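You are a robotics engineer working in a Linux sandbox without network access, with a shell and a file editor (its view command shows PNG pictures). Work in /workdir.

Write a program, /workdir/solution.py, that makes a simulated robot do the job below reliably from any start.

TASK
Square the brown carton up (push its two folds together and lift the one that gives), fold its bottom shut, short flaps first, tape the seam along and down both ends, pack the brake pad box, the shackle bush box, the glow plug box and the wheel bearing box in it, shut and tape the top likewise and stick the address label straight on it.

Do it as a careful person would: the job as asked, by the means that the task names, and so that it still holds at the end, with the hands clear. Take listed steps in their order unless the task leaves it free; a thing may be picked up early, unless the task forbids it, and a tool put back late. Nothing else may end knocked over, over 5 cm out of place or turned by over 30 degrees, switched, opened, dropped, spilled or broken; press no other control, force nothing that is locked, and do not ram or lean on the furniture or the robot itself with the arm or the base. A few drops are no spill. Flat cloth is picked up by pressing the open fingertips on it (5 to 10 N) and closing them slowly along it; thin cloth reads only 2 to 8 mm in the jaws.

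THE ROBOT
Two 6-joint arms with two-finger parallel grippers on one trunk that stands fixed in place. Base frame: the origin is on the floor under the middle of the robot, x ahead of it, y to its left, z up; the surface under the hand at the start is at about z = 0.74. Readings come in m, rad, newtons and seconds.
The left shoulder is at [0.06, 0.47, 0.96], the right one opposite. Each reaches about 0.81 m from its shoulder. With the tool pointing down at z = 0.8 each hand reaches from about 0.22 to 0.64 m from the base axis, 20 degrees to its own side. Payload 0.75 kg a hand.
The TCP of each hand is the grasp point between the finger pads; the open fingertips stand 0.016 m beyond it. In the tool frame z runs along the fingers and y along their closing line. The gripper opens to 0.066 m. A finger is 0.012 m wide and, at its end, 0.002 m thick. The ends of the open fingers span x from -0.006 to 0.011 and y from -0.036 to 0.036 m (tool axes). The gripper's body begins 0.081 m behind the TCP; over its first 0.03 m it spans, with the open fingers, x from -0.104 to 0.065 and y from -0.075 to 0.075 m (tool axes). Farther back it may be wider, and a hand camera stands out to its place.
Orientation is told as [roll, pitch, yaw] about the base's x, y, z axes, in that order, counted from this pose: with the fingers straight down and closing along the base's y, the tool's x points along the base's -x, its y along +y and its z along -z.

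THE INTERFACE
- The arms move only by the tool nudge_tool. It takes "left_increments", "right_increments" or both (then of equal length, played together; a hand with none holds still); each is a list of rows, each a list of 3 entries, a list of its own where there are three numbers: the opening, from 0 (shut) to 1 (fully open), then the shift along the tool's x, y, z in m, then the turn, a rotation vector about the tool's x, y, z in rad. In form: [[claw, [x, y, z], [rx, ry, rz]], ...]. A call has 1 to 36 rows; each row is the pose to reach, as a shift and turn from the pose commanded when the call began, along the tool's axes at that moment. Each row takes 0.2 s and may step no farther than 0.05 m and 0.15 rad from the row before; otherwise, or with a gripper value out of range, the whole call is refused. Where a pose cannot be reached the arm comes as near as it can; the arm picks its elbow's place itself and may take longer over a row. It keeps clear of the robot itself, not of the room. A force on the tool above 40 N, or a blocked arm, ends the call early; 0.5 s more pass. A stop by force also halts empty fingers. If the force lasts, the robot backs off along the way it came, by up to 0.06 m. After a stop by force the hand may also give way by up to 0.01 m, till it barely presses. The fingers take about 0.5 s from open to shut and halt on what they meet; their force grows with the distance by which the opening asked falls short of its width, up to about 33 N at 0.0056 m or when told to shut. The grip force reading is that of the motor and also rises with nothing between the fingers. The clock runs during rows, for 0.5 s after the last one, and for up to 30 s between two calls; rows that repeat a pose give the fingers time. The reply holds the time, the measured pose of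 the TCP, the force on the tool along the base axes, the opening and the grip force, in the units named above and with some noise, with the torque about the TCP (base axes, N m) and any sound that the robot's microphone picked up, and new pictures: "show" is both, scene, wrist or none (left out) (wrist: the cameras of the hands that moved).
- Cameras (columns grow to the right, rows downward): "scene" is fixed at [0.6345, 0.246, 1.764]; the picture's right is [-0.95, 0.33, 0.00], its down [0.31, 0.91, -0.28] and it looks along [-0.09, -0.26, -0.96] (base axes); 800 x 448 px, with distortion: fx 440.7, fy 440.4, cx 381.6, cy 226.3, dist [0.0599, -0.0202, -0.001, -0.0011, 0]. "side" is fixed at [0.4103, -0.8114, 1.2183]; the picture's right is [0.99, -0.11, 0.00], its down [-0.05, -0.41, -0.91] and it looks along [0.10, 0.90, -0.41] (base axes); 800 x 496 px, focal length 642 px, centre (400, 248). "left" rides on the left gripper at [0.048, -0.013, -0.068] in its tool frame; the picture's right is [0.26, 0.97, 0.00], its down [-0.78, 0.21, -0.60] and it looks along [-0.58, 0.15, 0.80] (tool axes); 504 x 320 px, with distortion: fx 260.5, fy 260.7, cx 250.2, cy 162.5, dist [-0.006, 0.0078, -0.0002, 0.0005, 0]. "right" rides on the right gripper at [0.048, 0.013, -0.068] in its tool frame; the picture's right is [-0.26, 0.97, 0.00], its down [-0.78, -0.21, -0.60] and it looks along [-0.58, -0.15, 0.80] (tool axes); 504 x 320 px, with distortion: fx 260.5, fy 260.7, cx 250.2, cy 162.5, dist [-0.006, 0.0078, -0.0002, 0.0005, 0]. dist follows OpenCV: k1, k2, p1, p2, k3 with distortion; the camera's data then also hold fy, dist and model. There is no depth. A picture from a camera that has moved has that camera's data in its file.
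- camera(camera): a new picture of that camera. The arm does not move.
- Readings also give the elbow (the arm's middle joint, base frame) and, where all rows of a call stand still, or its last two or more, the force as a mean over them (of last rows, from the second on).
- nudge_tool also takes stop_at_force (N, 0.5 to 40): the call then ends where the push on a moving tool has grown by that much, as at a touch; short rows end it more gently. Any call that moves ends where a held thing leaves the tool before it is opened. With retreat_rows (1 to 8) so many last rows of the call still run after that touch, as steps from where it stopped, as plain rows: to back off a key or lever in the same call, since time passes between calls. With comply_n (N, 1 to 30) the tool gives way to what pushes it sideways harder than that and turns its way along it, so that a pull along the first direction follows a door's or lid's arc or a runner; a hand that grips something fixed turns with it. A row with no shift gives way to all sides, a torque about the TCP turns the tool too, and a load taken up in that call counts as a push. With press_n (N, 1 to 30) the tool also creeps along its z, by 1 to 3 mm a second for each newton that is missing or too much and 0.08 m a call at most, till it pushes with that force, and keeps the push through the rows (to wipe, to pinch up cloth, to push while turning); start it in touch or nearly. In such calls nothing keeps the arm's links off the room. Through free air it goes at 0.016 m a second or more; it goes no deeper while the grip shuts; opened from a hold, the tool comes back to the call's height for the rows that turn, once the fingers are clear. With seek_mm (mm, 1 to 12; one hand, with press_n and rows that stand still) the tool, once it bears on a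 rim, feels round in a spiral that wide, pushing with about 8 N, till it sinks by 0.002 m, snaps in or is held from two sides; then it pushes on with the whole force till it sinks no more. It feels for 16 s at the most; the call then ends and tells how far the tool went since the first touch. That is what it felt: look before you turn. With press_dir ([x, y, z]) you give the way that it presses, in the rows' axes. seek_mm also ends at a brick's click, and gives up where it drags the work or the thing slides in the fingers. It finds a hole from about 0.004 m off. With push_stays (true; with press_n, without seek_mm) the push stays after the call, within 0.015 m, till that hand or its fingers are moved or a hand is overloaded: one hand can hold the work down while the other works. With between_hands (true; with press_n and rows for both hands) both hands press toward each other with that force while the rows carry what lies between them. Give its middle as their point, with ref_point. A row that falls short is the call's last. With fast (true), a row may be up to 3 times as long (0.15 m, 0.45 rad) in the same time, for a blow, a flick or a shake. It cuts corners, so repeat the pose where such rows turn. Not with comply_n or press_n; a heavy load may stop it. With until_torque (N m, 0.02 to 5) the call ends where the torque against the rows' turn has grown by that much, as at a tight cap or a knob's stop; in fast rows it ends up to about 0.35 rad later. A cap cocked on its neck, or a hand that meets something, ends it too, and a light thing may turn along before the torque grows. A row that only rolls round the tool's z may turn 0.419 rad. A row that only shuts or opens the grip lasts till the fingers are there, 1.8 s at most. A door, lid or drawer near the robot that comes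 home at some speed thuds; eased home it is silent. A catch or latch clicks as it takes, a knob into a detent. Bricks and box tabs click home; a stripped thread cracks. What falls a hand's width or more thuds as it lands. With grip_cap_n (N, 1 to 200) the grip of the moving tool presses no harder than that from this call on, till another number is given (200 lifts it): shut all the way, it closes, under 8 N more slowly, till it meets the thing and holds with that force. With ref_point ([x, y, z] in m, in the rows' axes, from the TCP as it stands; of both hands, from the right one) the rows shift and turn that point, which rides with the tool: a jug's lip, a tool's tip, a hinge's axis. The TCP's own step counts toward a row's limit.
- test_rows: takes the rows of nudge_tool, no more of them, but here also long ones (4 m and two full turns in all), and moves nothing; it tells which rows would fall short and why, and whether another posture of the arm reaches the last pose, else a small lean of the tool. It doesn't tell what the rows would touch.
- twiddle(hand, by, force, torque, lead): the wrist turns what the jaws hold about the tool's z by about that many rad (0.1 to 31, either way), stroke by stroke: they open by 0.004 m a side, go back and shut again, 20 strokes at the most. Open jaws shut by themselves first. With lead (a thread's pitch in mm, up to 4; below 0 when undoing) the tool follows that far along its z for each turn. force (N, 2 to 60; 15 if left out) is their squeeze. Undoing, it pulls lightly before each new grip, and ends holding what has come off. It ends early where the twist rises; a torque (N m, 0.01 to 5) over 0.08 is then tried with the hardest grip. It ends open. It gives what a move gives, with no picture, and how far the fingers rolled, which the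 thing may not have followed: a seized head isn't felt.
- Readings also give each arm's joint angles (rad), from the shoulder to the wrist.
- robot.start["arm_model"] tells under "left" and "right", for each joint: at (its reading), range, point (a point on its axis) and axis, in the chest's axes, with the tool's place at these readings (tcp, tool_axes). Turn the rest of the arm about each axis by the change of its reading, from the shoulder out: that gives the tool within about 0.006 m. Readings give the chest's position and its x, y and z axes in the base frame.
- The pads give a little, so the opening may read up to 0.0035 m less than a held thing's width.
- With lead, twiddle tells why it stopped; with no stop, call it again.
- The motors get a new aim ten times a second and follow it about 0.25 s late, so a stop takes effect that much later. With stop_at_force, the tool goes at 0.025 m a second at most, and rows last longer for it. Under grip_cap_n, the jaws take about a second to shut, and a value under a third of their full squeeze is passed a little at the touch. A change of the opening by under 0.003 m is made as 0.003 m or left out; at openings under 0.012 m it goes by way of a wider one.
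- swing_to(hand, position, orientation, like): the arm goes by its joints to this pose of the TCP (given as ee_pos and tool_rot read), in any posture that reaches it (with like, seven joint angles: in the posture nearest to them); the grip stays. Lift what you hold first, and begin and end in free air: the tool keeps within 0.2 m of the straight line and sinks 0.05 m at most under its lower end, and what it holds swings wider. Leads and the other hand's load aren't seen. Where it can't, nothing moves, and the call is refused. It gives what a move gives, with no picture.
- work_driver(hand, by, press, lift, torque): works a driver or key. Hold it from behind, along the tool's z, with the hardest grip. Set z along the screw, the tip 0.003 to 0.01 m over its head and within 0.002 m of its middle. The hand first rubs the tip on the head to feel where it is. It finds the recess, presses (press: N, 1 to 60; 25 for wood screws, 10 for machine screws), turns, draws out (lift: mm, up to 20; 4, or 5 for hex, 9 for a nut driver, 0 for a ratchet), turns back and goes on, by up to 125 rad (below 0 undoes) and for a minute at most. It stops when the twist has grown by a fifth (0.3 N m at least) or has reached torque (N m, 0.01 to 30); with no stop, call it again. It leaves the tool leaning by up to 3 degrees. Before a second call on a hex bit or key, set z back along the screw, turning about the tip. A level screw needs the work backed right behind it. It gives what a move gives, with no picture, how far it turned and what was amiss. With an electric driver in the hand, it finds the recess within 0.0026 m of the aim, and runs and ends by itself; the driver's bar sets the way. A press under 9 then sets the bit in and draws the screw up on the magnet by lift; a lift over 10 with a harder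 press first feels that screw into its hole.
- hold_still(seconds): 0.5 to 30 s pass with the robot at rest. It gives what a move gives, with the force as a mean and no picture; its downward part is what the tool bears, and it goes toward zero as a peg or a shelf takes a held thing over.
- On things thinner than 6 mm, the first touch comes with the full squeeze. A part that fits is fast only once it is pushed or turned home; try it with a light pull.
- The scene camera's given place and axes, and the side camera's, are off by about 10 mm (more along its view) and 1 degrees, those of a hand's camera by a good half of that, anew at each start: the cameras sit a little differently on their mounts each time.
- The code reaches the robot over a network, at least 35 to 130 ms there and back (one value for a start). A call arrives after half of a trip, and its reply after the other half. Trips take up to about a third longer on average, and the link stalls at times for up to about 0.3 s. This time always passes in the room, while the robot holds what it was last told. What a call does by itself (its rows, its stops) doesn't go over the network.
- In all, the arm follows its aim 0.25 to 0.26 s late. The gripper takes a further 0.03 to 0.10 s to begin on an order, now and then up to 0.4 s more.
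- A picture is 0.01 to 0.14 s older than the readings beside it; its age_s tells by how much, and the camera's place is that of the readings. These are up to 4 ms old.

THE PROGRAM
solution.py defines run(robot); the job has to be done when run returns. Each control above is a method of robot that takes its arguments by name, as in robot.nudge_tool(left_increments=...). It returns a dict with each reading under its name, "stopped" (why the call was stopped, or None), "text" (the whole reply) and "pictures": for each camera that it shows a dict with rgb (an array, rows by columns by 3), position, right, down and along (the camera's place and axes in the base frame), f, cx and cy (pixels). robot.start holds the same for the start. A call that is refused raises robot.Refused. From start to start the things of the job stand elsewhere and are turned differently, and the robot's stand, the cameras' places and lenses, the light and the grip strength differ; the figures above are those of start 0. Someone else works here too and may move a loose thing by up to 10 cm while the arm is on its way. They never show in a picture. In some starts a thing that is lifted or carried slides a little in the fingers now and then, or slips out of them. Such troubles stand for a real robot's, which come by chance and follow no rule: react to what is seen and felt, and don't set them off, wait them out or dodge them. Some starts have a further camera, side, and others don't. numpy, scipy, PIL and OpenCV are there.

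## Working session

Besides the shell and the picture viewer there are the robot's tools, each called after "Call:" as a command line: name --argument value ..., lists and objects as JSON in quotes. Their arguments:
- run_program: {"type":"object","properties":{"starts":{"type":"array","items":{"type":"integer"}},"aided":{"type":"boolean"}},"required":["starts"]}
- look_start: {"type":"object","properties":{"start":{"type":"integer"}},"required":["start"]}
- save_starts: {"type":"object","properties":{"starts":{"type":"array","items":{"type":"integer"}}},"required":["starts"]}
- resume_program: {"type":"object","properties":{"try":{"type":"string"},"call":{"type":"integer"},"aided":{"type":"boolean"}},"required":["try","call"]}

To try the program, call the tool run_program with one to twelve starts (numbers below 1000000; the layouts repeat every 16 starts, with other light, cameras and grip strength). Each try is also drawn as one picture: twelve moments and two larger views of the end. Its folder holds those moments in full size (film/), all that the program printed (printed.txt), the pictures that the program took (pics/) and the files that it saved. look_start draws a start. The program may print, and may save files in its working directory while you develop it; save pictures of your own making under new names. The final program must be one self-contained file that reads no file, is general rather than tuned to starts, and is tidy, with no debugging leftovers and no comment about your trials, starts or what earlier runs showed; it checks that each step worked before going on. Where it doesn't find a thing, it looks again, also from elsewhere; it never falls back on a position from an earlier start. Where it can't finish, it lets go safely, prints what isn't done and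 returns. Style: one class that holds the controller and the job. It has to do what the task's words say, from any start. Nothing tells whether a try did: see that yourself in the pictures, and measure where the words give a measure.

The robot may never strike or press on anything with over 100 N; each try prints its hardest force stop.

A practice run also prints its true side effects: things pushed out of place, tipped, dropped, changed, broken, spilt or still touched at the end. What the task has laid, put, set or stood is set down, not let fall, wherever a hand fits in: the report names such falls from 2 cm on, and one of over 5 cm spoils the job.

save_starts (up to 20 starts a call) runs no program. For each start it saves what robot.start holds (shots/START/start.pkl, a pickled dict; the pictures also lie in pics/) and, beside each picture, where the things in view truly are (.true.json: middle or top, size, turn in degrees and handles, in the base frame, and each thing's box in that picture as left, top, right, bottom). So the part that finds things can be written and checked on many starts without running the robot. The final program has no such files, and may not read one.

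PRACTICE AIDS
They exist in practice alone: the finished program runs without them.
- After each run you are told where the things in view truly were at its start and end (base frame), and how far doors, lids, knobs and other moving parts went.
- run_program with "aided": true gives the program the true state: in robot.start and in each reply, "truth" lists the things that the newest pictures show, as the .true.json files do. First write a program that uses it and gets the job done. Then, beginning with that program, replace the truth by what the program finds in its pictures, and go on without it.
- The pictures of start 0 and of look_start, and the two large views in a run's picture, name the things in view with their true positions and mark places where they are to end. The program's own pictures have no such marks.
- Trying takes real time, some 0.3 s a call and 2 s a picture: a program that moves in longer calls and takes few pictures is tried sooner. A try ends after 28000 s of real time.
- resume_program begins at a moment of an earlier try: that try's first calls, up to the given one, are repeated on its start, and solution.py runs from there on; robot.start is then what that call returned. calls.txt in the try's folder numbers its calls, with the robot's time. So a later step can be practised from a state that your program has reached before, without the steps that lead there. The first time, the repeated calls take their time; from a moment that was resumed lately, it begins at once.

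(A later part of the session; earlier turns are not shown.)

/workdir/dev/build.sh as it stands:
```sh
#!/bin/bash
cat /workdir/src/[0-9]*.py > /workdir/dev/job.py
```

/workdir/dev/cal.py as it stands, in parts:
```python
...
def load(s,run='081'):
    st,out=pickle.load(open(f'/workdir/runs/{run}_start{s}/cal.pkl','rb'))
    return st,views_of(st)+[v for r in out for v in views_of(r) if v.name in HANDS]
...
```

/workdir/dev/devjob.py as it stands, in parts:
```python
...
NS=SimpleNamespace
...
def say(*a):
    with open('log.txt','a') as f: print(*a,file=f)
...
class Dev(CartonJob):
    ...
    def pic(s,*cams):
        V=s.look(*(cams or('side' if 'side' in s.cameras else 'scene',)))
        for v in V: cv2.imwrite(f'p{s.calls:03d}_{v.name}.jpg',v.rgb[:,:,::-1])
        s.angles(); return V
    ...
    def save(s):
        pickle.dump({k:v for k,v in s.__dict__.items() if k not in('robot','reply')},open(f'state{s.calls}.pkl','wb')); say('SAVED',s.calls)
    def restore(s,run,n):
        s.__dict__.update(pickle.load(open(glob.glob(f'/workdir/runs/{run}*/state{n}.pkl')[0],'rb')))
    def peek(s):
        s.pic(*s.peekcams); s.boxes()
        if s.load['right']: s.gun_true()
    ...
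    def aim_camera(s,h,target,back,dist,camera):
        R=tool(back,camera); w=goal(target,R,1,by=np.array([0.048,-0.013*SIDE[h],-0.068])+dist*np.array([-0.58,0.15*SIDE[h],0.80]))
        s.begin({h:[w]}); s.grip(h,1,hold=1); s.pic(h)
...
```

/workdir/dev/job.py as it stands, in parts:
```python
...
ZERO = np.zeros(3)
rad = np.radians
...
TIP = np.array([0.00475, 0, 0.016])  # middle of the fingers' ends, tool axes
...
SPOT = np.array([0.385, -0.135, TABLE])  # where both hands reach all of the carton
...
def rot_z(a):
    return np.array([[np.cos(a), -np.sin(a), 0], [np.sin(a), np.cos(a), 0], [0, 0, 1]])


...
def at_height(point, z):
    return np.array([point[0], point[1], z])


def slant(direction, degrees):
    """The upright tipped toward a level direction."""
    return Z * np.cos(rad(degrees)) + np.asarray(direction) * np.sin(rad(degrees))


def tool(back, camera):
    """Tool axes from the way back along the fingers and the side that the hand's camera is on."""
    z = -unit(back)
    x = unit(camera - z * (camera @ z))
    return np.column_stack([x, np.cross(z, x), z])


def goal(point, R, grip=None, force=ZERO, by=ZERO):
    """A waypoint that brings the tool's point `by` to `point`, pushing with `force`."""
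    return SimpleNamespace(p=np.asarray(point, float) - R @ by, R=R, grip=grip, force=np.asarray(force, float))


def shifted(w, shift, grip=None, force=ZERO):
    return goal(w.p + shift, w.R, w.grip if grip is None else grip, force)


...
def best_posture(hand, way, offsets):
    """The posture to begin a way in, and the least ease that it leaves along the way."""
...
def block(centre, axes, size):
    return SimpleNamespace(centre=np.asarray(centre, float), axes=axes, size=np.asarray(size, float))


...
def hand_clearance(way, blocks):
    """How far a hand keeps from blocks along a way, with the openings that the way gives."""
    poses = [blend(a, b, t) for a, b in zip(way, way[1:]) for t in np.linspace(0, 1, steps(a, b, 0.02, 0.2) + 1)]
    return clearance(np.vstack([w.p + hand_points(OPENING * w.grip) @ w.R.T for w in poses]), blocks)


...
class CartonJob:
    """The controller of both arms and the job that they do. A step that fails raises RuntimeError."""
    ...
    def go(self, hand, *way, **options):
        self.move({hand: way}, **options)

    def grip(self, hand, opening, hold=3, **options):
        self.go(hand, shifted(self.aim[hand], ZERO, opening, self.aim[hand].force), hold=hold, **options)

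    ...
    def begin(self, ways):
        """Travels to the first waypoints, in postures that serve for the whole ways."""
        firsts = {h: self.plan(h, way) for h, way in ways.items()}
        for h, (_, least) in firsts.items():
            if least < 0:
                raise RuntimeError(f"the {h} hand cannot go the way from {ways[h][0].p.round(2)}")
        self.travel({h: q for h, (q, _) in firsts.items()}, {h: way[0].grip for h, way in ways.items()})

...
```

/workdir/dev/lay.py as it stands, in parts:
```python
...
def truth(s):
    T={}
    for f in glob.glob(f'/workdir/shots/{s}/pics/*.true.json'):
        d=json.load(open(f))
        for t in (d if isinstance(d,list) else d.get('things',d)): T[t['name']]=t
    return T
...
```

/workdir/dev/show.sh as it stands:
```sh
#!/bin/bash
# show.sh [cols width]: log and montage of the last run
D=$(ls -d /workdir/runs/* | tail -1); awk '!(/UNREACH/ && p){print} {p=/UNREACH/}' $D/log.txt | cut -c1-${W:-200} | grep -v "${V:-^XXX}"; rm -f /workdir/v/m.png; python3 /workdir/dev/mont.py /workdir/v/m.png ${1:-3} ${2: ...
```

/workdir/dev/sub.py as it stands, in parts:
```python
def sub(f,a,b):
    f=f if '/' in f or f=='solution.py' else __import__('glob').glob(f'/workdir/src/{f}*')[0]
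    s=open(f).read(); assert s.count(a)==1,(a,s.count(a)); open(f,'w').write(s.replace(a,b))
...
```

View /workdir/start0/pics/000_scene.png

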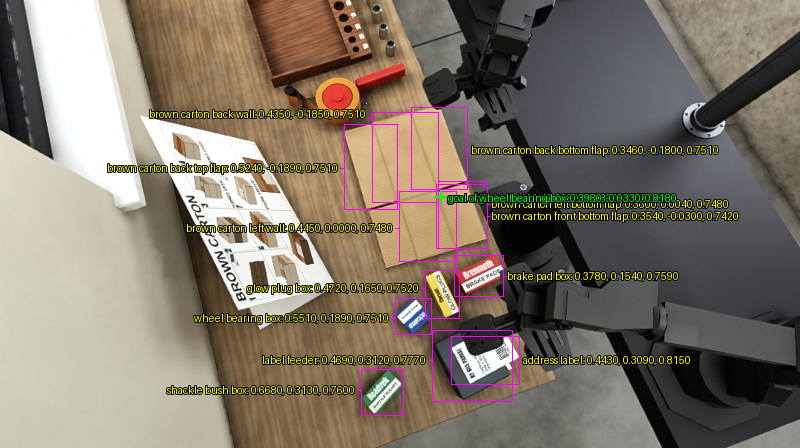

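```bash
cd /workdir; cat dev/ortho.py dev/lay.py dev/crop.py dev/mont.py dev/sub.py; python3 - <<'E'
import json
for s in range(16):
    T={}
    import glob
    for f in sorted(glob.glob(f'shots/{s}/pics/*.true.json')):
        d=json.load(open(f))
        if isinstance(d,dict): d=d.get('things',d)
        for t in d: T[t['name']]=t
    if s==0: print(T['address label']); print(T['label feeder']); print(list(T))
    l=T.get('address label'); f=T.get('label feeder')
    print(s,l and (l['centre'],l['yaw']), f and (f['centre'],f['yaw']))
E
```

```text
import sys; sys.path.insert(0,'/workdir/dev')
from devjob import *
def proj(v,P):
    p,R=v.pose; L=(np.asarray(P,float).reshape(-1,3)-p)@R; L[L[:,2]<0.02]=[99,99,1]
    return cv2.projectPoints(L,np.zeros(3),np.zeros(3),v.K,v.dist)[0][:,0]
def ortho(v,z,x0,x1,y0,y1,res=0.001,gam=0.6,step=0.05):
    xs=np.arange(x1,x0,-res); ys=np.arange(y1,y0,-res); G=np.stack(np.meshgrid(xs,ys,[z],indexing='ij'),-1).reshape(-1,3)
    uv=proj(v,G).reshape(len(xs),len(ys),2).astype(np.float32); im=cv2.remap(v.rgb[:,:,::-1],uv[...,0],uv[...,1],cv2.INTER_CUBIC)
    im=(255*(im/255.)**gam).astype(np.uint8)
    for x in np.arange(np.ceil(x0/step)*step,x1,step): r=int((x1-x)/res); im[r,::6]=(0,255,255); cv2.putText(im,f'{x:.2f}',(0,r),0,0.4,(0,255,255))
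    for y in np.arange(np.ceil(y0/step)*step,y1,step): c=int((y1-y)/res); im[::6,c]=(0,255,255); cv2.putText(im,f'{y:.2f}',(c,10),0,0.4,(0,255,255))
    return im
if __name__=='__main__':
    V=pickle.load(open('/workdir/runs/100_start12/rec452_closed.pkl','rb'))['views']
    cv2.imwrite('/workdir/v/m.png',np.vstack([ortho(v,0.83,0,0.3,-0.7,0.7,0.001,0.45) for v in V]))
import json,glob,numpy as np
def truth(s):
    T={}
    for f in glob.glob(f'/workdir/shots/{s}/pics/*.true.json'):
        d=json.load(open(f))
        for t in (d if isinstance(d,list) else d.get('things',d)): T[t['name']]=t
    return T
def flat(T):
    if 'brown carton' in T:
        t=T['brown carton']; a=np.radians(t['yaw']); u=-np.array([np.cos(a),np.sin(a),0]); return np.array(t['centre'])+0.11*u,u
    l=np.array(T['brown carton left wall']['centre']); r=np.array(T['brown carton back wall']['centre']); u=(l-r)*[1,1,0]; u/=np.linalg.norm(u); return l+0.075*u,u
if __name__=='__main__':
    import cv2
    ims=[]
    for s in range(16):
        T=truth(s); LF,u=flat(T); v=np.cross(u,[0,0,1]); im=np.full((240,400,3),255,np.uint8)
        px=lambda p:(int((0.5-p[1])*330),int((0.85-p[0])*330))
        def rect(c,a,b,col): cv2.polylines(im,[np.array([px(c+i*a+j*b) for i,j in((1,1),(1,-1),(-1,-1),(-1,1))])],1,col,1,16)
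        for y in np.arange(-0.6,0.5,0.1): cv2.line(im,px([0,y]),px([1,y]),(200,200,200) if abs(y)>.01 else (120,120,120))
        for x in np.arange(0.2,0.9,0.1): cv2.line(im,px([x,-1]),px([x,1]),(200,200,200) if abs(x-0.4)>.01 else (120,120,120))
        rect(LF-0.185*u,0.185*u,0.125*v,(0,80,160))
        for n,t in T.items():
            if 'size' in t and 'centre' in t and not n.startswith('brown'):
                a=np.radians(t['yaw']); e=np.array([np.cos(a),np.sin(a),0]); rect(np.array(t['centre']),e*t['size'][0]/2,np.cross(e,[0,0,1])*t['size'][1]/2,(0,0,255) if 'gun' in n else (0,140,0) if 'box' in n else (0,0,0))
        cv2.putText(im,str(s),(3,15),0,0.5,(0,0,0)); ims.append(im)
    cv2.imwrite('/workdir/v/m.png',np.vstack([np.hstack(ims[i*4:i*4+4]) for i in range(4)]))
import sys,cv2,numpy as np
# crop.py size file:x:y:halfwidth ...
S=int(sys.argv[1]); ims=[]
for a in sys.argv[2:]:
    f,x,y,r=a.split(':'); x,y,r=int(x),int(y),int(r); im=cv2.imread(__import__("glob").glob(f)[0])
    c=cv2.getRectSubPix(im,(2*r,2*r),(x,y)); c=cv2.resize(c,(S,S),interpolation=cv2.INTER_CUBIC); ims.append((255*(c/255.)**0.7).astype(np.uint8))
n=max(1,1600//S); ims+= [ims[0]*0]*(-len(ims)%n if len(ims)>n else 0)
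cv2.imwrite('/workdir/v/m.png',np.vstack([np.hstack(ims[i:i+n]) for i in range(0,len(ims),n)]))
import sys,cv2,numpy as np,os
out,cols,sc=sys.argv[1],int(sys.argv[2]),float(sys.argv[3]); ims=[]
W=int(sc) if sc>10 else None
for f in sys.argv[4:]:
    im=cv2.imread(f); k=W/im.shape[1] if W else sc
    im=cv2.resize(im,None,fx=k,fy=k,interpolation=cv2.INTER_AREA if k<1 else cv2.INTER_CUBIC)
    cv2.putText(im,os.path.basename(f)[:-4],(3,14),0,0.5,(0,255,255),1); ims.append(im)
h=max(i.shape[0] for i in ims); w=max(i.shape[1] for i in ims); rows=-(-len(ims)//cols)
M=np.zeros((rows*h,min(cols,len(ims))*w,3),np.uint8)
for k,i in enumerate(ims): M[k//cols*h:k//cols*h+i.shape[0],k%cols*w:k%cols*w+i.shape[1]]=i
cv2.imwrite(out,M)
def sub(f,a,b):
    f=f if '/' in f or f=='solution.py' else __import__('glob').glob(f'/workdir/src/{f}*')[0]
    s=open(f).read(); assert s.count(a)==1,(a,s.count(a)); open(f,'w').write(s.replace(a,b))
def between(f,a,b,new):
    f=f if '/' in f else __import__('glob').glob(f'/workdir/src/{f}*')[0]
    s=open(f).read(); i=s.index(a); j=s.index(b,i+1) if b else len(s); open(f,'w').write(s[:i]+new+s[j:])
{'name': 'address label', 'centre': [0.443, 0.309, 0.815], 'size': [0.076, 0.114, 0.0], 'yaw': -83.0, 'tilt': 0, 'foot_top_z': [0.814, 0.816], 'box': [323, 189, 391, 208]}
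{'name': 'label feeder', 'centre': [0.469, 0.312, 0.777], 'size': [0.12, 0.118, 0.075], 'yaw': -83.0, 'tilt': 0, 'foot_top_z': [0.74, 0.815], 'box': [335, 185, 409, 249]}
['brown carton', 'brake pad box', 'brown carton inside', 'shackle bush box', 'glow plug box', 'wheel bearing box', 'address label', 'label feeder', 'brown carton back bottom flap', 'brown carton front bottom flap', 'brown carton left bottom flap', 'brown carton right bottom flap', 'brown carton back wall', 'brown carton left wall', 'brown carton right wall', 'brown carton back top flap']
0 ([0.443, 0.309, 0.815], -83.0) ([0.469, 0.312, 0.777], -83.0)
1 ([0.423, 0.222, 0.815], -92.0) ([0.449, 0.221, 0.777], -92.0)
2 ([0.413, 0.263, 0.815], -80.0) ([0.439, 0.267, 0.777], -80.0)
3 ([0.334, 0.323, 0.815], -87.0) ([0.36, 0.324, 0.777], -87.0)
4 ([0.339, 0.163, 0.815], -92.0) ([0.365, 0.162, 0.777], -92.0)
5 ([0.43, 0.26, 0.815], -78.0) ([0.455, 0.266, 0.777], -78.0)
6 ([0.335, 0.249, 0.815], -62.0) ([0.358, 0.261, 0.777], -62.0)
7 ([0.44, 0.314, 0.815], -88.0) ([0.466, 0.315, 0.777], -88.0)
8 ([0.409, 0.285, 0.815], -90.0) ([0.435, 0.285, 0.777], -90.0)
9 ([0.334, 0.188, 0.815], -89.0) ([0.36, 0.188, 0.777], -89.0)
10 ([0.404, 0.26, 0.815], -97.0) ([0.43, 0.256, 0.777], -97.0)
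11 ([0.34, 0.179, 0.815], -85.0) ([0.366, 0.182, 0.777], -85.0)
12 ([0.39, 0.317, 0.815], -90.0) None
13 ([0.328, 0.272, 0.815], -111.0) None
14 ([0.362, 0.27, 0.815], -79.0) ([0.388, 0.276, 0.777], -79.0)
15 ([0.34, 0.217, 0.815], -90.0) ([0.366, 0.217, 0.777], -90.0)
```

```bash
cd /workdir; cat > solution.py <<'E'
import sys; sys.path.insert(0,'/workdir/dev')
from devjob import *
def run(robot):
    j=Dev(robot); j.restore('100',452); j.peekcams=('side',)
    L=np.array([0.35,0.317,0.81])
    j.aim_camera('left',L,slant(-Y,55),0.17,Z)
    j.aim_camera('left',L,slant(-X,35),0.15,Z)
    j.aim_camera('left',L+0.04*X,slant(-X,5),0.2,X)
    j.aim_camera('right',np.array([0.77,-0.15,0.87]),slant(-X,80),0.28,Z)
    j.pic('side','scene'); say(j.known['address label'])
E
bash dev/build.sh; python3 dev/dry.py; ls runs/100_start12/
```

```text
dry ok 17
calls.txt
film
film.png
log.txt
p427_side.jpg
p429_side.jpg
p431_side.jpg
p433_side.jpg
p435_side.jpg
p437_side.jpg
p439_side.jpg
p452_left.jpg
p452_right.jpg
p452_scene.jpg
p452_side.jpg
p455_right.jpg
p459_right.jpg
p462_right.jpg
pics
printed.txt
rec452_closed.pkl
solution.py
state433.pkl
state452.pkl
```

Call:
resume_program --try "100_start12" --call 452 --aided true

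```text
start 12: the program ran to its end; ended at 893 s after 14 calls; force stops 0; side effects: none; picture: runs/102_start12/film.png
truly, at the start (base frame, m): brown carton middle [0.455, -0.025, 0.742], turned -90.0 degrees; brake pad box middle [0.33, 0.177, 0.759], turned -94.0 degrees; brown carton inside top [0.41, -0.025, 0.818], turned -90.0 degrees; shackle bush box middle [0.678, 0.224, 0.76], turned 68.0 degrees; glow plug box middle [0.415, 0.177, 0.752], turned -91.0 degrees; wheel bearing box middle [0.542, 0.268, 0.751], turned 94.0 degrees; address label middle [0.39, 0.317, 0.815], turned -90.0 degrees; brown carton front bottom flap middle [0.366, -0.025, 0.742], turned to 0.0 degrees (shut 90.0, open 0.0); brown carton left bottom flap middle [0.37, 0.01, 0.748], turned to 0.0 degrees (shut 90.0, open 0.0); brown carton back bottom flap middle [0.366, -0.175, 0.751], turned to 0.0 degrees (shut 90.0, open 0.0); brown carton left wall middle [0.455, 0.01, 0.748], turned to 2.0 degrees (shut 90.0, open 0.0); brown carton back wall middle [0.455, -0.175, 0.751], turned to 178.0 degrees (shut 90.0, open 0.0); brown carton right bottom flap middle [0.37, -0.21, 0.744], turned to -0.0 degrees (shut 90.0, open 0.0); brown carton right wall middle [0.455, -0.21, 0.744], turned to 2.0 degrees (shut 90.0, open 0.0); brown carton left top flap middle [0.54, 0.01, 0.748], turned to 0.0 degrees (shut 90.0, open 0.0); brown carton front top flap middle [0.544, -0.025, 0.742], turned to 0.0 degrees (shut 90.0, open 0.0)
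truly, at the end (base frame, m): brown carton middle [0.384, -0.204, 0.792], turned 166.0 degrees; address label middle [0.39, 0.317, 0.815], turned -90.0 degrees; label feeder middle [0.416, 0.317, 0.777], turned -90.0 degrees; brown carton left top flap middle [0.472, -0.148, 0.839], turned to 90.0 degrees (shut 90.0, open 0.0); leaflet middle [0.774, -0.075, 0.873], turned -90.0 degrees; brown carton left wall middle [0.51, -0.157, 0.792], turned to 88.7 degrees (shut 90.0, open 0.0); brown carton back top flap middle [0.409, -0.091, 0.843], turned to 90.3 degrees (shut 90.0, open 0.0); brown carton front top flap middle [0.393, -0.167, 0.843], turned to 90.2 degrees (shut 90.0, open 0.0); brown carton back wall middle [0.418, -0.054, 0.792], turned to 91.3 degrees (shut 90.0, open 0.0); red tape gun middle [0.467, -0.39, 0.769], turned -4.0 degrees; brown carton right top flap middle [0.33, -0.11, 0.839], turned to 90.0 degrees (shut 90.0, open 0.0); brown carton front bottom flap middle [0.393, -0.167, 0.742], turned to 90.0 degrees (shut 90.0, open 0.0); brown carton right wall middle [0.293, -0.102, 0.792], turned to 88.7 degrees (shut 90.0, open 0.0)
truly, parts that move: brown carton front bottom flap turns from 90 (shut) to 0 (open) degrees: 0 at the start, 0 to 90 on the way, 90 at the end; brown carton left bottom flap turns from 90 (shut) to 0 (open) degrees: 0 at the start, 0 to 0 on the way, 0 at the end; brown carton back bottom flap turns from 90 (shut) to 0 (open) degrees: 0 at the start, 0 to 0 on the way, 0 at the end; brown carton left wall turns from 90 (shut) to 0 (open) degrees: 2 at the start, 2 to 88.7 on the way, 88.7 at the end; brown carton back wall turns from 90 (shut) to 0 (open) degrees: 178 at the start, 91.3 to 178 on the way, 91.3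 at the end; brown carton right bottom flap turns from 90 (shut) to 0 (open) degrees: -0 at the start, -0 to -0 on the way, -0 at the end; brown carton right wall turns from 90 (shut) to 0 (open) degrees: 2 at the start, 2 to 88.7 on the way, 88.7 at the end; brown carton left top flap turns from 90 (shut) to 0 (open) degrees: 0 at the start, 0 to 90.2 on the way, 90 at the end
```

```bash
cd /workdir; W=170 bash dev/show.sh 3 600
```

```text
453 t878 aim_camera l:[0.336,0.286,0.891] e[-2,-4,0] F[1,0,2] o0.066
454 t879 aim_camera l:[0.336,0.287,0.891] e[-2,-4,0] F[0,0,3] o0.066
     carton [ 0.401 -0.129  0.792] long [-0.97  0.24 -0.  ] up [-0.  0.  1.] shear 88.7 bt=90 ft=90 lt=90 rt=90 res 0.001
456 t882 aim_camera l:[0.349,0.323,0.874] e[-3,-4,-1] F[3,-3,-2] o0.066
457 t883 aim_camera l:[0.349,0.323,0.874] e[-3,-4,-1] F[2,-4,-2] o0.066
     carton [ 0.401 -0.129  0.792] long [-0.97  0.25 -0.  ] up [-0.  0.  1.] shear 88.7 bt=90 ft=90 lt=90 rt=90 res 0.001
459 t886 aim_camera l:[0.448,0.331,0.91] e[-2,-3,2] F[-4,1,0] o0.066
460 t887 aim_camera l:[0.448,0.331,0.91] e[-1,-3,2] F[-5,2,0] o0.066
     carton [ 0.401 -0.129  0.792] long [-0.97  0.25 -0.  ] up [-0.  0.  1.] shear 88.7 bt=90 ft=90 lt=90 rt=90 res 0.001
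462 t892 aim_camera r:[0.637,-0.174,1.009] e[1,5,-1] F[-6,-4,1] o0.066
463 t893 aim_camera r:[0.637,-0.172,1.009] e[1,7,-1] F[-4,-3,1] o0.066
     carton [ 0.401 -0.129  0.792] long [-0.97  0.25 -0.  ] up [-0.  0.  1.] shear 88.7 fb=90 bt=90 ft=90 lt=90 rt=90 res 0.001
     carton [ 0.401 -0.129  0.792] long [-0.97  0.25 -0.  ] up [-0.  0.  1.] shear 88.7 fb=90 bt=90 ft=90 lt=90 rt=90 res 0.001
{'name': 'address label', 'centre': [0.39, 0.317, 0.815], 'size': [0.076, 0.114, 0.0], 'yaw': -90.0, 'tilt': 0, 'foot_top_z': [0.814, 0.816]}
```

View /workdir/v/m.png

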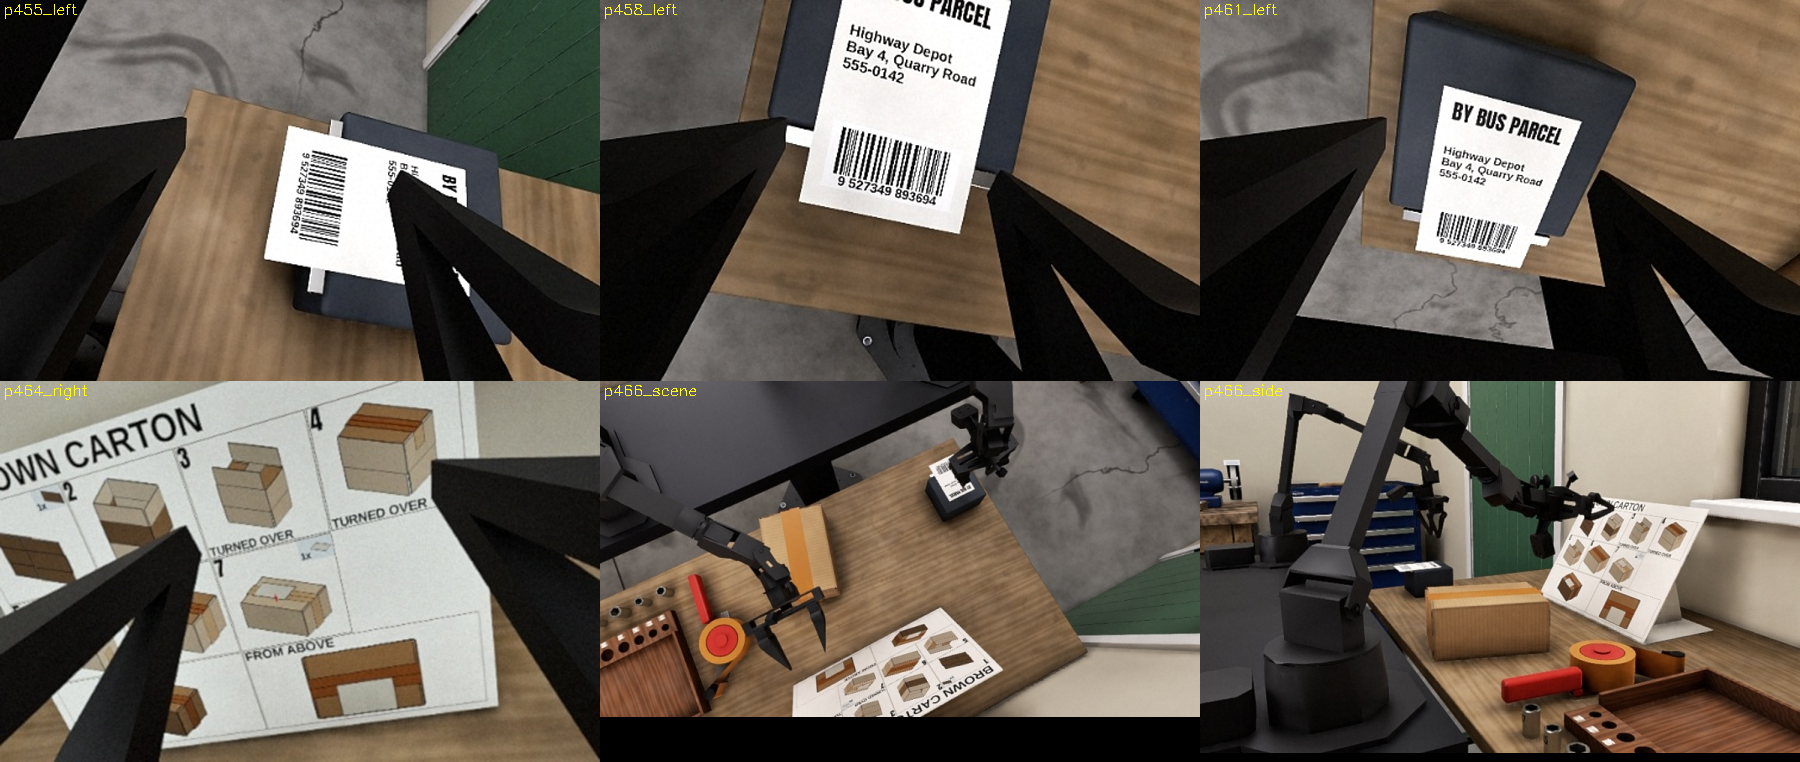

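```bash
cd /workdir; sed -i 's/np.arange(np.ceil(x0\/step)\*step,x1,step): r=int((x1-x)\/res)/np.arange(np.ceil(x0\/step)*step,x1,step): r=min(len(xs)-1,int((x1-x)\/res))/; s/c=int((y1-y)\/res)/c=min(len(ys)-1,int((y1-y)\/res))/' dev/ortho.py; python3 dev/ortho.py
```

```text
(no output)
```

View /workdir/v/m.png

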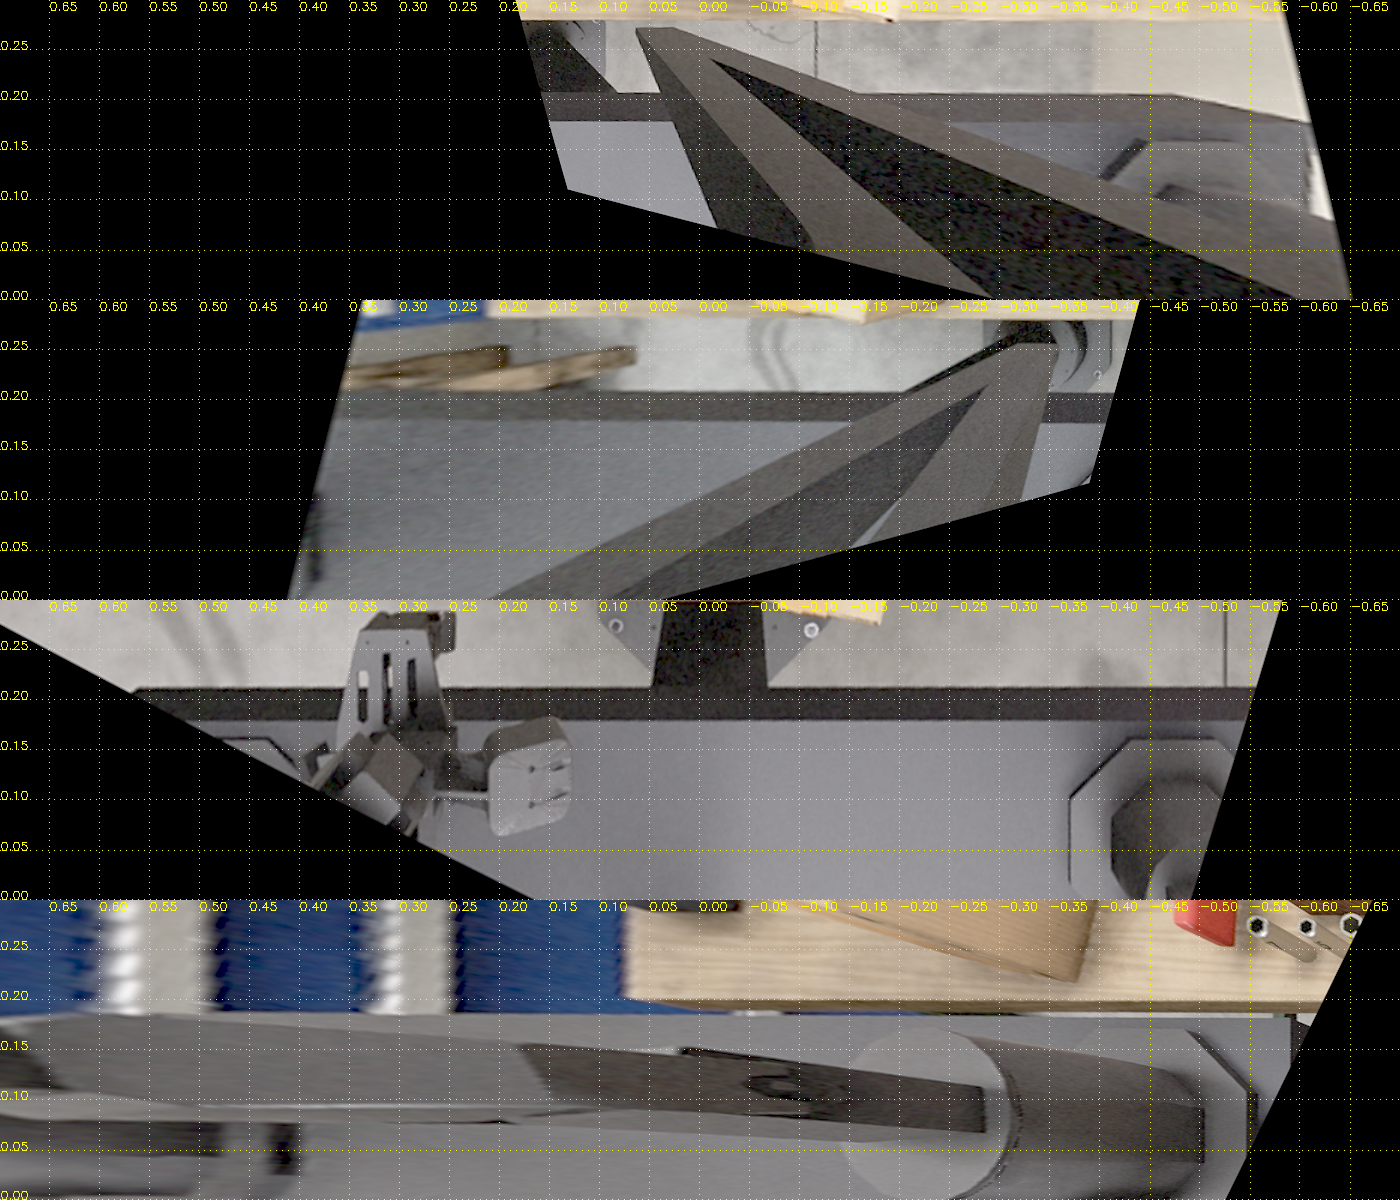

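```bash
cd /workdir; cat > src/80_label.py <<'E'

    # ---- Labelling

    def pinching(self, point, along, pitch, grip, side, force=ZERO):
        """The waypoint that points the left hand along the label and down, one finger above the other."""
        return goal(point, tool(slant(-along, 90 - pitch), side * np.cross(Z, along)), grip, force, TIP)

    def take_label(self, label, pitch, side):
        along = rot_z(label.yaw) @ X
        pinch = self.pinching(label.centre - (LABEL[0] / 2 - 0.011) * along + 0.002 * Z, along, pitch, 0.45, side)
        way = [shifted(pinch, 0.1 * Z - 0.03 * along), shifted(pinch, 0.006 * Z - 0.03 * along), pinch]
        self.begin({"left": way})
        self.go("left", *way, step=0.015, hold=1)
        self.peek()
        self.grip("left", 0, hold=4)
        self.peek()
        self.go("left", shifted(pinch, 0.03 * Z + 0.01 * along, 0), step=0.006)
        self.peek()
        self.go("left", shifted(pinch, 0.07 * Z + 0.03 * along, 0), step=0.006)
        self.peek()
        self.go("left", shifted(pinch, 0.15 * Z + 0.04 * along, 0), step=0.01)
        self.peek()
E
python3 - <<'E'
import sys; sys.path.insert(0,'dev')
from sub import *
sub('00','SPOT = ','LABEL, FEEDER = (0.114, 0.076), (0.118, 0.12, 0.075)\nSPOT = ')
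E
bash dev/build.sh; cat > dev/t.py <<'E'
import sys; sys.path.insert(0,'/workdir/dev')
from devjob import *
from lay import truth
PL=[block([0,0,0.79],np.eye(3),[0.36,1.2,0.08]),block([0.06,0.47,0.88],np.eye(3),[0.16,0.16,0.2])]
for s in range(16):
    l=truth(s)['address label']; a=rot_z(rad(l['yaw']+90))@X; c=np.array(l['centre'])+0.004*X; o=f'{s} {c[:2]} {l["yaw"]+90} '
    for pitch in (25,35,45,55):
        for side in (1,-1):
            w=CartonJob.pinching(None,c-0.046*a,a,pitch,0.45,side); way=[shifted(w,0.1*Z-0.03*a),shifted(w,0.006*Z-0.03*a),w,shifted(w,0.15*Z+0.04*a)]
            q,e=best_posture('left',way,np.zeros(6)); o+=f'|{pitch}{"+-"[side<0]} {e:.2f} {1000*hand_clearance(way,PL):.0f} {"" if q is None else "np"[int(q[4]>0)]}'
    print(o)
e=rot_z(rad(-15))@X; n=np.cross(Z,e)
for pitch in (25,35,45,55):
    for side in (1,-1):
        w=CartonJob.pinching(None,at_height(SPOT,0.85)-0.046*e+0.036*n,e,pitch,0,side); way=[shifted(w,0.1*Z),w,shifted(w,-0.03*e)]
        q,x=best_posture('left',way,np.zeros(6)); print(pitch,side,q,x,hand_clearance(way,PL))
E
python3 dev/t.py
```

```text
0 [0.447 0.309] 7.0 |25+ 0.31 32 p|25- 0.31 31 p|35+ 0.31 39 p|35- 0.29 45 n|45+ 0.31 51 p|45- 0.29 56 n|55+ 0.31 72 p|55- 0.29 76 n
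1 [0.427 0.222] -2.0 |25+ 0.31 24 p|25- 0.31 23 p|35+ 0.31 24 p|35- 0.29 23 n|45+ 0.31 39 p|45- 0.29 38 n|55+ 0.31 60 p|55- 0.29 59 n
2 [0.417 0.263] 10.0 |25+ 0.31 8 p|25- 0.31 16 p|35+ 0.31 8 p|35- 0.29 16 n|45+ 0.31 28 p|45- 0.29 33 n|55+ 0.31 46 p|55- 0.29 52 n
3 [0.338 0.323] 3.0 |25+ 0.31 -36 p|25- 0.29 -36 p|35+ 0.31 -18 p|35- 0.29 -18 n|45+ 0.31 1 p|45- 0.29 -2 n|55+ 0.31 17 p|55- 0.29 15 n
4 [0.343 0.163] -2.0 |25+ 0.31 -33 p|25- 0.31 -35 p|35+ 0.31 -18 p|35- 0.29 -18 n|45+ 0.31 1 p|45- 0.29 1 n|55+ 0.31 21 p|55- 0.29 21 n
5 [0.434 0.26 ] 12.0 |25+ 0.31 24 p|25- 0.31 26 p|35+ 0.31 24 p|35- 0.29 34 n|45+ 0.31 39 p|45- 0.29 46 n|55+ 0.31 59 p|55- 0.29 67 n
6 [0.339 0.249] 28.0 |25+ 0.31 -36 p|25- 0.31 -30 p|35+ 0.31 -18 p|35- 0.31 -15 p|45+ 0.31 1 p|45- 0.31 4 p|55+ 0.31 21 p|55- 0.29 23 n
7 [0.444 0.314] 2.0 |25+ 0.31 31 p|25- 0.31 31 p|35+ 0.31 40 p|35- 0.29 41 n|45+ 0.31 52 p|45- 0.29 45 n|55+ 0.31 72 p|55- 0.29 68 n
8 [0.413 0.285] 0.0 |25+ 0.31 11 p|25- 0.31 11 p|35+ 0.31 11 p|35- 0.29 11 n|45+ 0.31 30 p|45- 0.29 30 n|55+ 0.31 48 p|55- 0.29 48 n
9 [0.338 0.188] 1.0 |25+ 0.31 -36 p|25- 0.31 -36 p|35+ 0.31 -18 p|35- 0.31 -18 p|45+ 0.31 1 p|45- 0.29 1 n|55+ 0.31 21 p|55- 0.29 21 n
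10 [0.408 0.26 ] -7.0 |25+ 0.31 6 p|25- 0.31 0 p|35+ 0.31 6 p|35- 0.29 2 n|45+ 0.31 26 p|45- 0.29 22 n|55+ 0.31 44 p|55- 0.29 40 n
11 [0.344 0.179] 5.0 |25+ 0.31 -36 p|25- 0.31 -32 p|35+ 0.31 -18 p|35- 0.31 -18 p|45+ 0.31 1 p|45- 0.29 1 n|55+ 0.31 21 p|55- 0.29 21 n
12 [0.394 0.317] 0.0 |25+ 0.31 -8 p|25- 0.31 -8 p|35+ 0.31 2 p|35- 0.29 2 n|45+ 0.31 18 p|45- 0.29 18 n|55+ 0.31 35 p|55- 0.29 32 n
13 [0.332 0.272] -21.0 |25+ 0.12 -36 p|25- 0.09 -40 p|35+ 0.16 -26 p|35- 0.13 -34 n|45+ 0.21 -12 p|45- 0.19 -20 n|55+ 0.30 2 p|55- 0.28 -5 n
14 [0.366 0.27 ] 11.0 |25+ 0.31 -30 p|25- 0.31 -24 p|35+ 0.31 -15 p|35- 0.31 -12 p|45+ 0.31 4 p|45- 0.29 5 n|55+ 0.31 24 p|55- 0.29 26 n
15 [0.344 0.217] 0.0 |25+ 0.31 -32 p|25- 0.31 -32 p|35+ 0.31 -18 p|35- 0.30 -18 p|45+ 0.31 1 p|45- 0.29 1 n|55+ 0.31 21 p|55- 0.29 21 n
25 1 [ 1.378  0.713  1.222 -1.269  1.022  0.175] 0.31 0.0052768169515793675
25 -1 [ 1.37   0.683  1.277  1.856 -1.007  0.202] 0.29 -0.0008511478436608808
35 1 [ 1.347  0.705  1.121 -1.007  1.03  -0.061] 0.31 0.02354993517876993
35 -1 [ 1.338  0.673  1.18   2.122 -1.009 -0.04 ] 0.29 0.01583674508815361
45 1 [ 1.307  0.731  0.976 -0.753  1.107 -0.29 ] 0.31 0.04060614852558311
45 -1 [ 1.298  0.695  1.042  2.38  -1.079 -0.274] 0.29 0.03640937534027279
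55 1 [ 1.262  0.801  0.766 -0.532  1.259 -0.485] 0.31 0.061332521442708114
55 -1 [ 1.253  0.756  0.85   2.605 -1.221 -0.473] 0.29 0.057749204694179136
```

```bash
cd /workdir; cat > solution.py <<'E'
import sys; sys.path.insert(0,'/workdir/dev')
from devjob import *
def run(robot):
    j=Dev(robot); j.restore('100',452); j.peekcams=('left','right')
    L=NS(centre=np.array([0.394,0.317,0.815]),yaw=0.)
    j.aim_camera('right',np.array([0.35,0.317,0.85]),slant(-Y,88),0.36,Z)
    def peek():
        j.pic('left','right'); t=j.truth.get('address label'); say('     ',t and (t['centre'],t['yaw'],t['tilt'],t['foot_top_z']))
    j.peek=peek
    j.take_label(L,55,1); j.save()
E
bash dev/build.sh; python3 dev/dry.py
```

```text
dry ok 23
```

Call:
resume_program --try "102_start12" --call 452 --aided true

```text
start 12: the program crashed; ended at 900 s after 20 calls; force stops 0; side effects: parcel label is still touched; picture: runs/103_start12/film.png
truly, at the start (base frame, m): brown carton middle [0.455, -0.025, 0.742], turned -90.0 degrees; brake pad box middle [0.33, 0.177, 0.759], turned -94.0 degrees; brown carton inside top [0.41, -0.025, 0.818], turned -90.0 degrees; shackle bush box middle [0.678, 0.224, 0.76], turned 68.0 degrees; glow plug box middle [0.415, 0.177, 0.752], turned -91.0 degrees; wheel bearing box middle [0.542, 0.268, 0.751], turned 94.0 degrees; address label middle [0.39, 0.317, 0.815], turned -90.0 degrees; brown carton front bottom flap middle [0.366, -0.025, 0.742], turned to 0.0 degrees (shut 90.0, open 0.0); brown carton left bottom flap middle [0.37, 0.01, 0.748], turned to 0.0 degrees (shut 90.0, open 0.0); brown carton back bottom flap middle [0.366, -0.175, 0.751], turned to 0.0 degrees (shut 90.0, open 0.0); brown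 carton left wall middle [0.455, 0.01, 0.748], turned to 2.0 degrees (shut 90.0, open 0.0); brown carton back wall middle [0.455, -0.175, 0.751], turned to 178.0 degrees (shut 90.0, open 0.0); brown carton right bottom flap middle [0.37, -0.21, 0.744], turned to -0.0 degrees (shut 90.0, open 0.0); brown carton right wall middle [0.455, -0.21, 0.744], turned to 2.0 degrees (shut 90.0, open 0.0); brown carton left top flap middle [0.54, 0.01, 0.748], turned to 0.0 degrees (shut 90.0, open 0.0); brown carton front top flap middle [0.544, -0.025, 0.742], turned to 0.0 degrees (shut 90.0, open 0.0)
truly, at the end (base frame, m): brown carton middle [0.384, -0.204, 0.792], turned 166.0 degrees; address label middle [0.404, 0.322, 0.924], turned -89.0 degrees; label feeder middle [0.416, 0.317, 0.777], turned -90.0 degrees; brown carton back top flap middle [0.409, -0.091, 0.843], turned to 90.3 degrees (shut 90.0, open 0.0); brown carton back wall middle [0.418, -0.054, 0.792], turned to 91.3 degrees (shut 90.0, open 0.0); brown carton right top flap middle [0.33, -0.11, 0.839], turned to 90.0 degrees (shut 90.0, open 0.0); brown carton left top flap middle [0.472, -0.148, 0.839], turned to 90.0 degrees (shut 90.0, open 0.0); brown carton right wall middle [0.293, -0.102, 0.792], turned to 88.7 degrees (shut 90.0, open 0.0); brown carton front top flap middle [0.393, -0.167, 0.843], turned to 90.2 degrees (shut 90.0, open 0.0); brown carton left wall middle [0.51, -0.157, 0.792], turned to 88.7 degrees (shut 90.0, open 0.0); brown carton front bottom flap middle [0.393, -0.167, 0.742], turned to 90.0 degrees (shut 90.0, open 0.0)
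truly, parts that move: brown carton front bottom flap turns from 90 (shut) to 0 (open) degrees: 0 at the start, 0 to 90 on the way, 90 at the end; brown carton left bottom flap turns from 90 (shut) to 0 (open) degrees: 0 at the start, 0 to 0 on the way, 0 at the end; brown carton back bottom flap turns from 90 (shut) to 0 (open) degrees: 0 at the start, 0 to 90 on the way, 90 at the end; brown carton left wall turns from 90 (shut) to 0 (open) degrees: 2 at the start, 2 to 88.7 on the way, 88.7 at the end; brown carton back wall turns from 90 (shut) to 0 (open) degrees: 178 at the start, 91.3 to 178 on the way, 91.3 at the end; brown carton right bottom flap turns from 90 (shut) to 0 (open) degrees: -0 at the start, -0 to -0 on the way, -0 at the end; brown carton right wall turns from 90 (shut) to 0 (open) degrees: 2 at the start, 2 to 88.7 on the way, 88.7 at the end; brown carton left top flap turns from 90 (shut) to 0 (open) degrees: 0 at the start, 0 to 90 on the way, 90 at the end
Traceback (most recent call last):
  File "solution.py", line 10, in run
    j.take_label(L,55,1); j.save()
                          ~~~~~~^^
  File "/workdir/dev/devjob.py", line 56, in save
    pickle.dump({k:v for k,v in s.__dict__.items() if k not in('robot','reply')},open(f'state{s.calls}.pkl','wb')); say('SAVED',s.calls)
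    ~~~~~~~~~~~^^^^^^^^^^^^^^^^^^^^^^^^^^^^^^^^^^^^^^^^^^^^^^^^^^^^^^^^^^^^^^^^^^^^^^^^^^^^^^^^^^^^^^^^^^^^^^^^^^^
AttributeError: Can't get local object 'run.<locals>.peek'
```

```bash
cd /workdir; V="carton" W=170 bash dev/show.sh 4 450
```

```text
454 t883 aim_camera r:[0.39,0.104,1.017] e[-1,2,-2] F[-5,-6,1] o0.066
455 t884 aim_camera r:[0.391,0.105,1.017] e[0,2,-2] F[-5,-7,2] o0.066
457 t887 take_label l:[0.307,0.31,0.929] e[-2,-2,-1] F[4,-2,0] o0.030
458 t890 take_label l:[0.338,0.307,0.832] e[-1,-5,2] F[-2,2,2] o0.030
      ([0.39, 0.317, 0.815], -90.0, 0, [0.814, 0.816])
461 t892 take_label l:[0.338,0.305,0.834] e[-1,-7,4] F[-13,3,13] o0.006
      ([0.392, 0.317, 0.82], -89.0, 0, [0.815, 0.825])
464 t895 take_label l:[0.347,0.308,0.861] e[-2,-4,1] F[-1,-1,-4] o0.000
      ([0.395, 0.32, 0.835], -89.0, 11, [0.815, 0.854])
467 t897 take_label l:[0.367,0.309,0.901] e[-2,-4,1] F[0,-1,-4] o0.000
      ([0.408, 0.321, 0.854], -89.0, 43, [0.815, 0.894])
470 t900 take_label l:[0.377,0.309,0.98] e[-2,-3,0] F[0,-2,-4] o0.000
      ([0.404, 0.322, 0.924], -89.0, 63, [0.873, 0.974])
```

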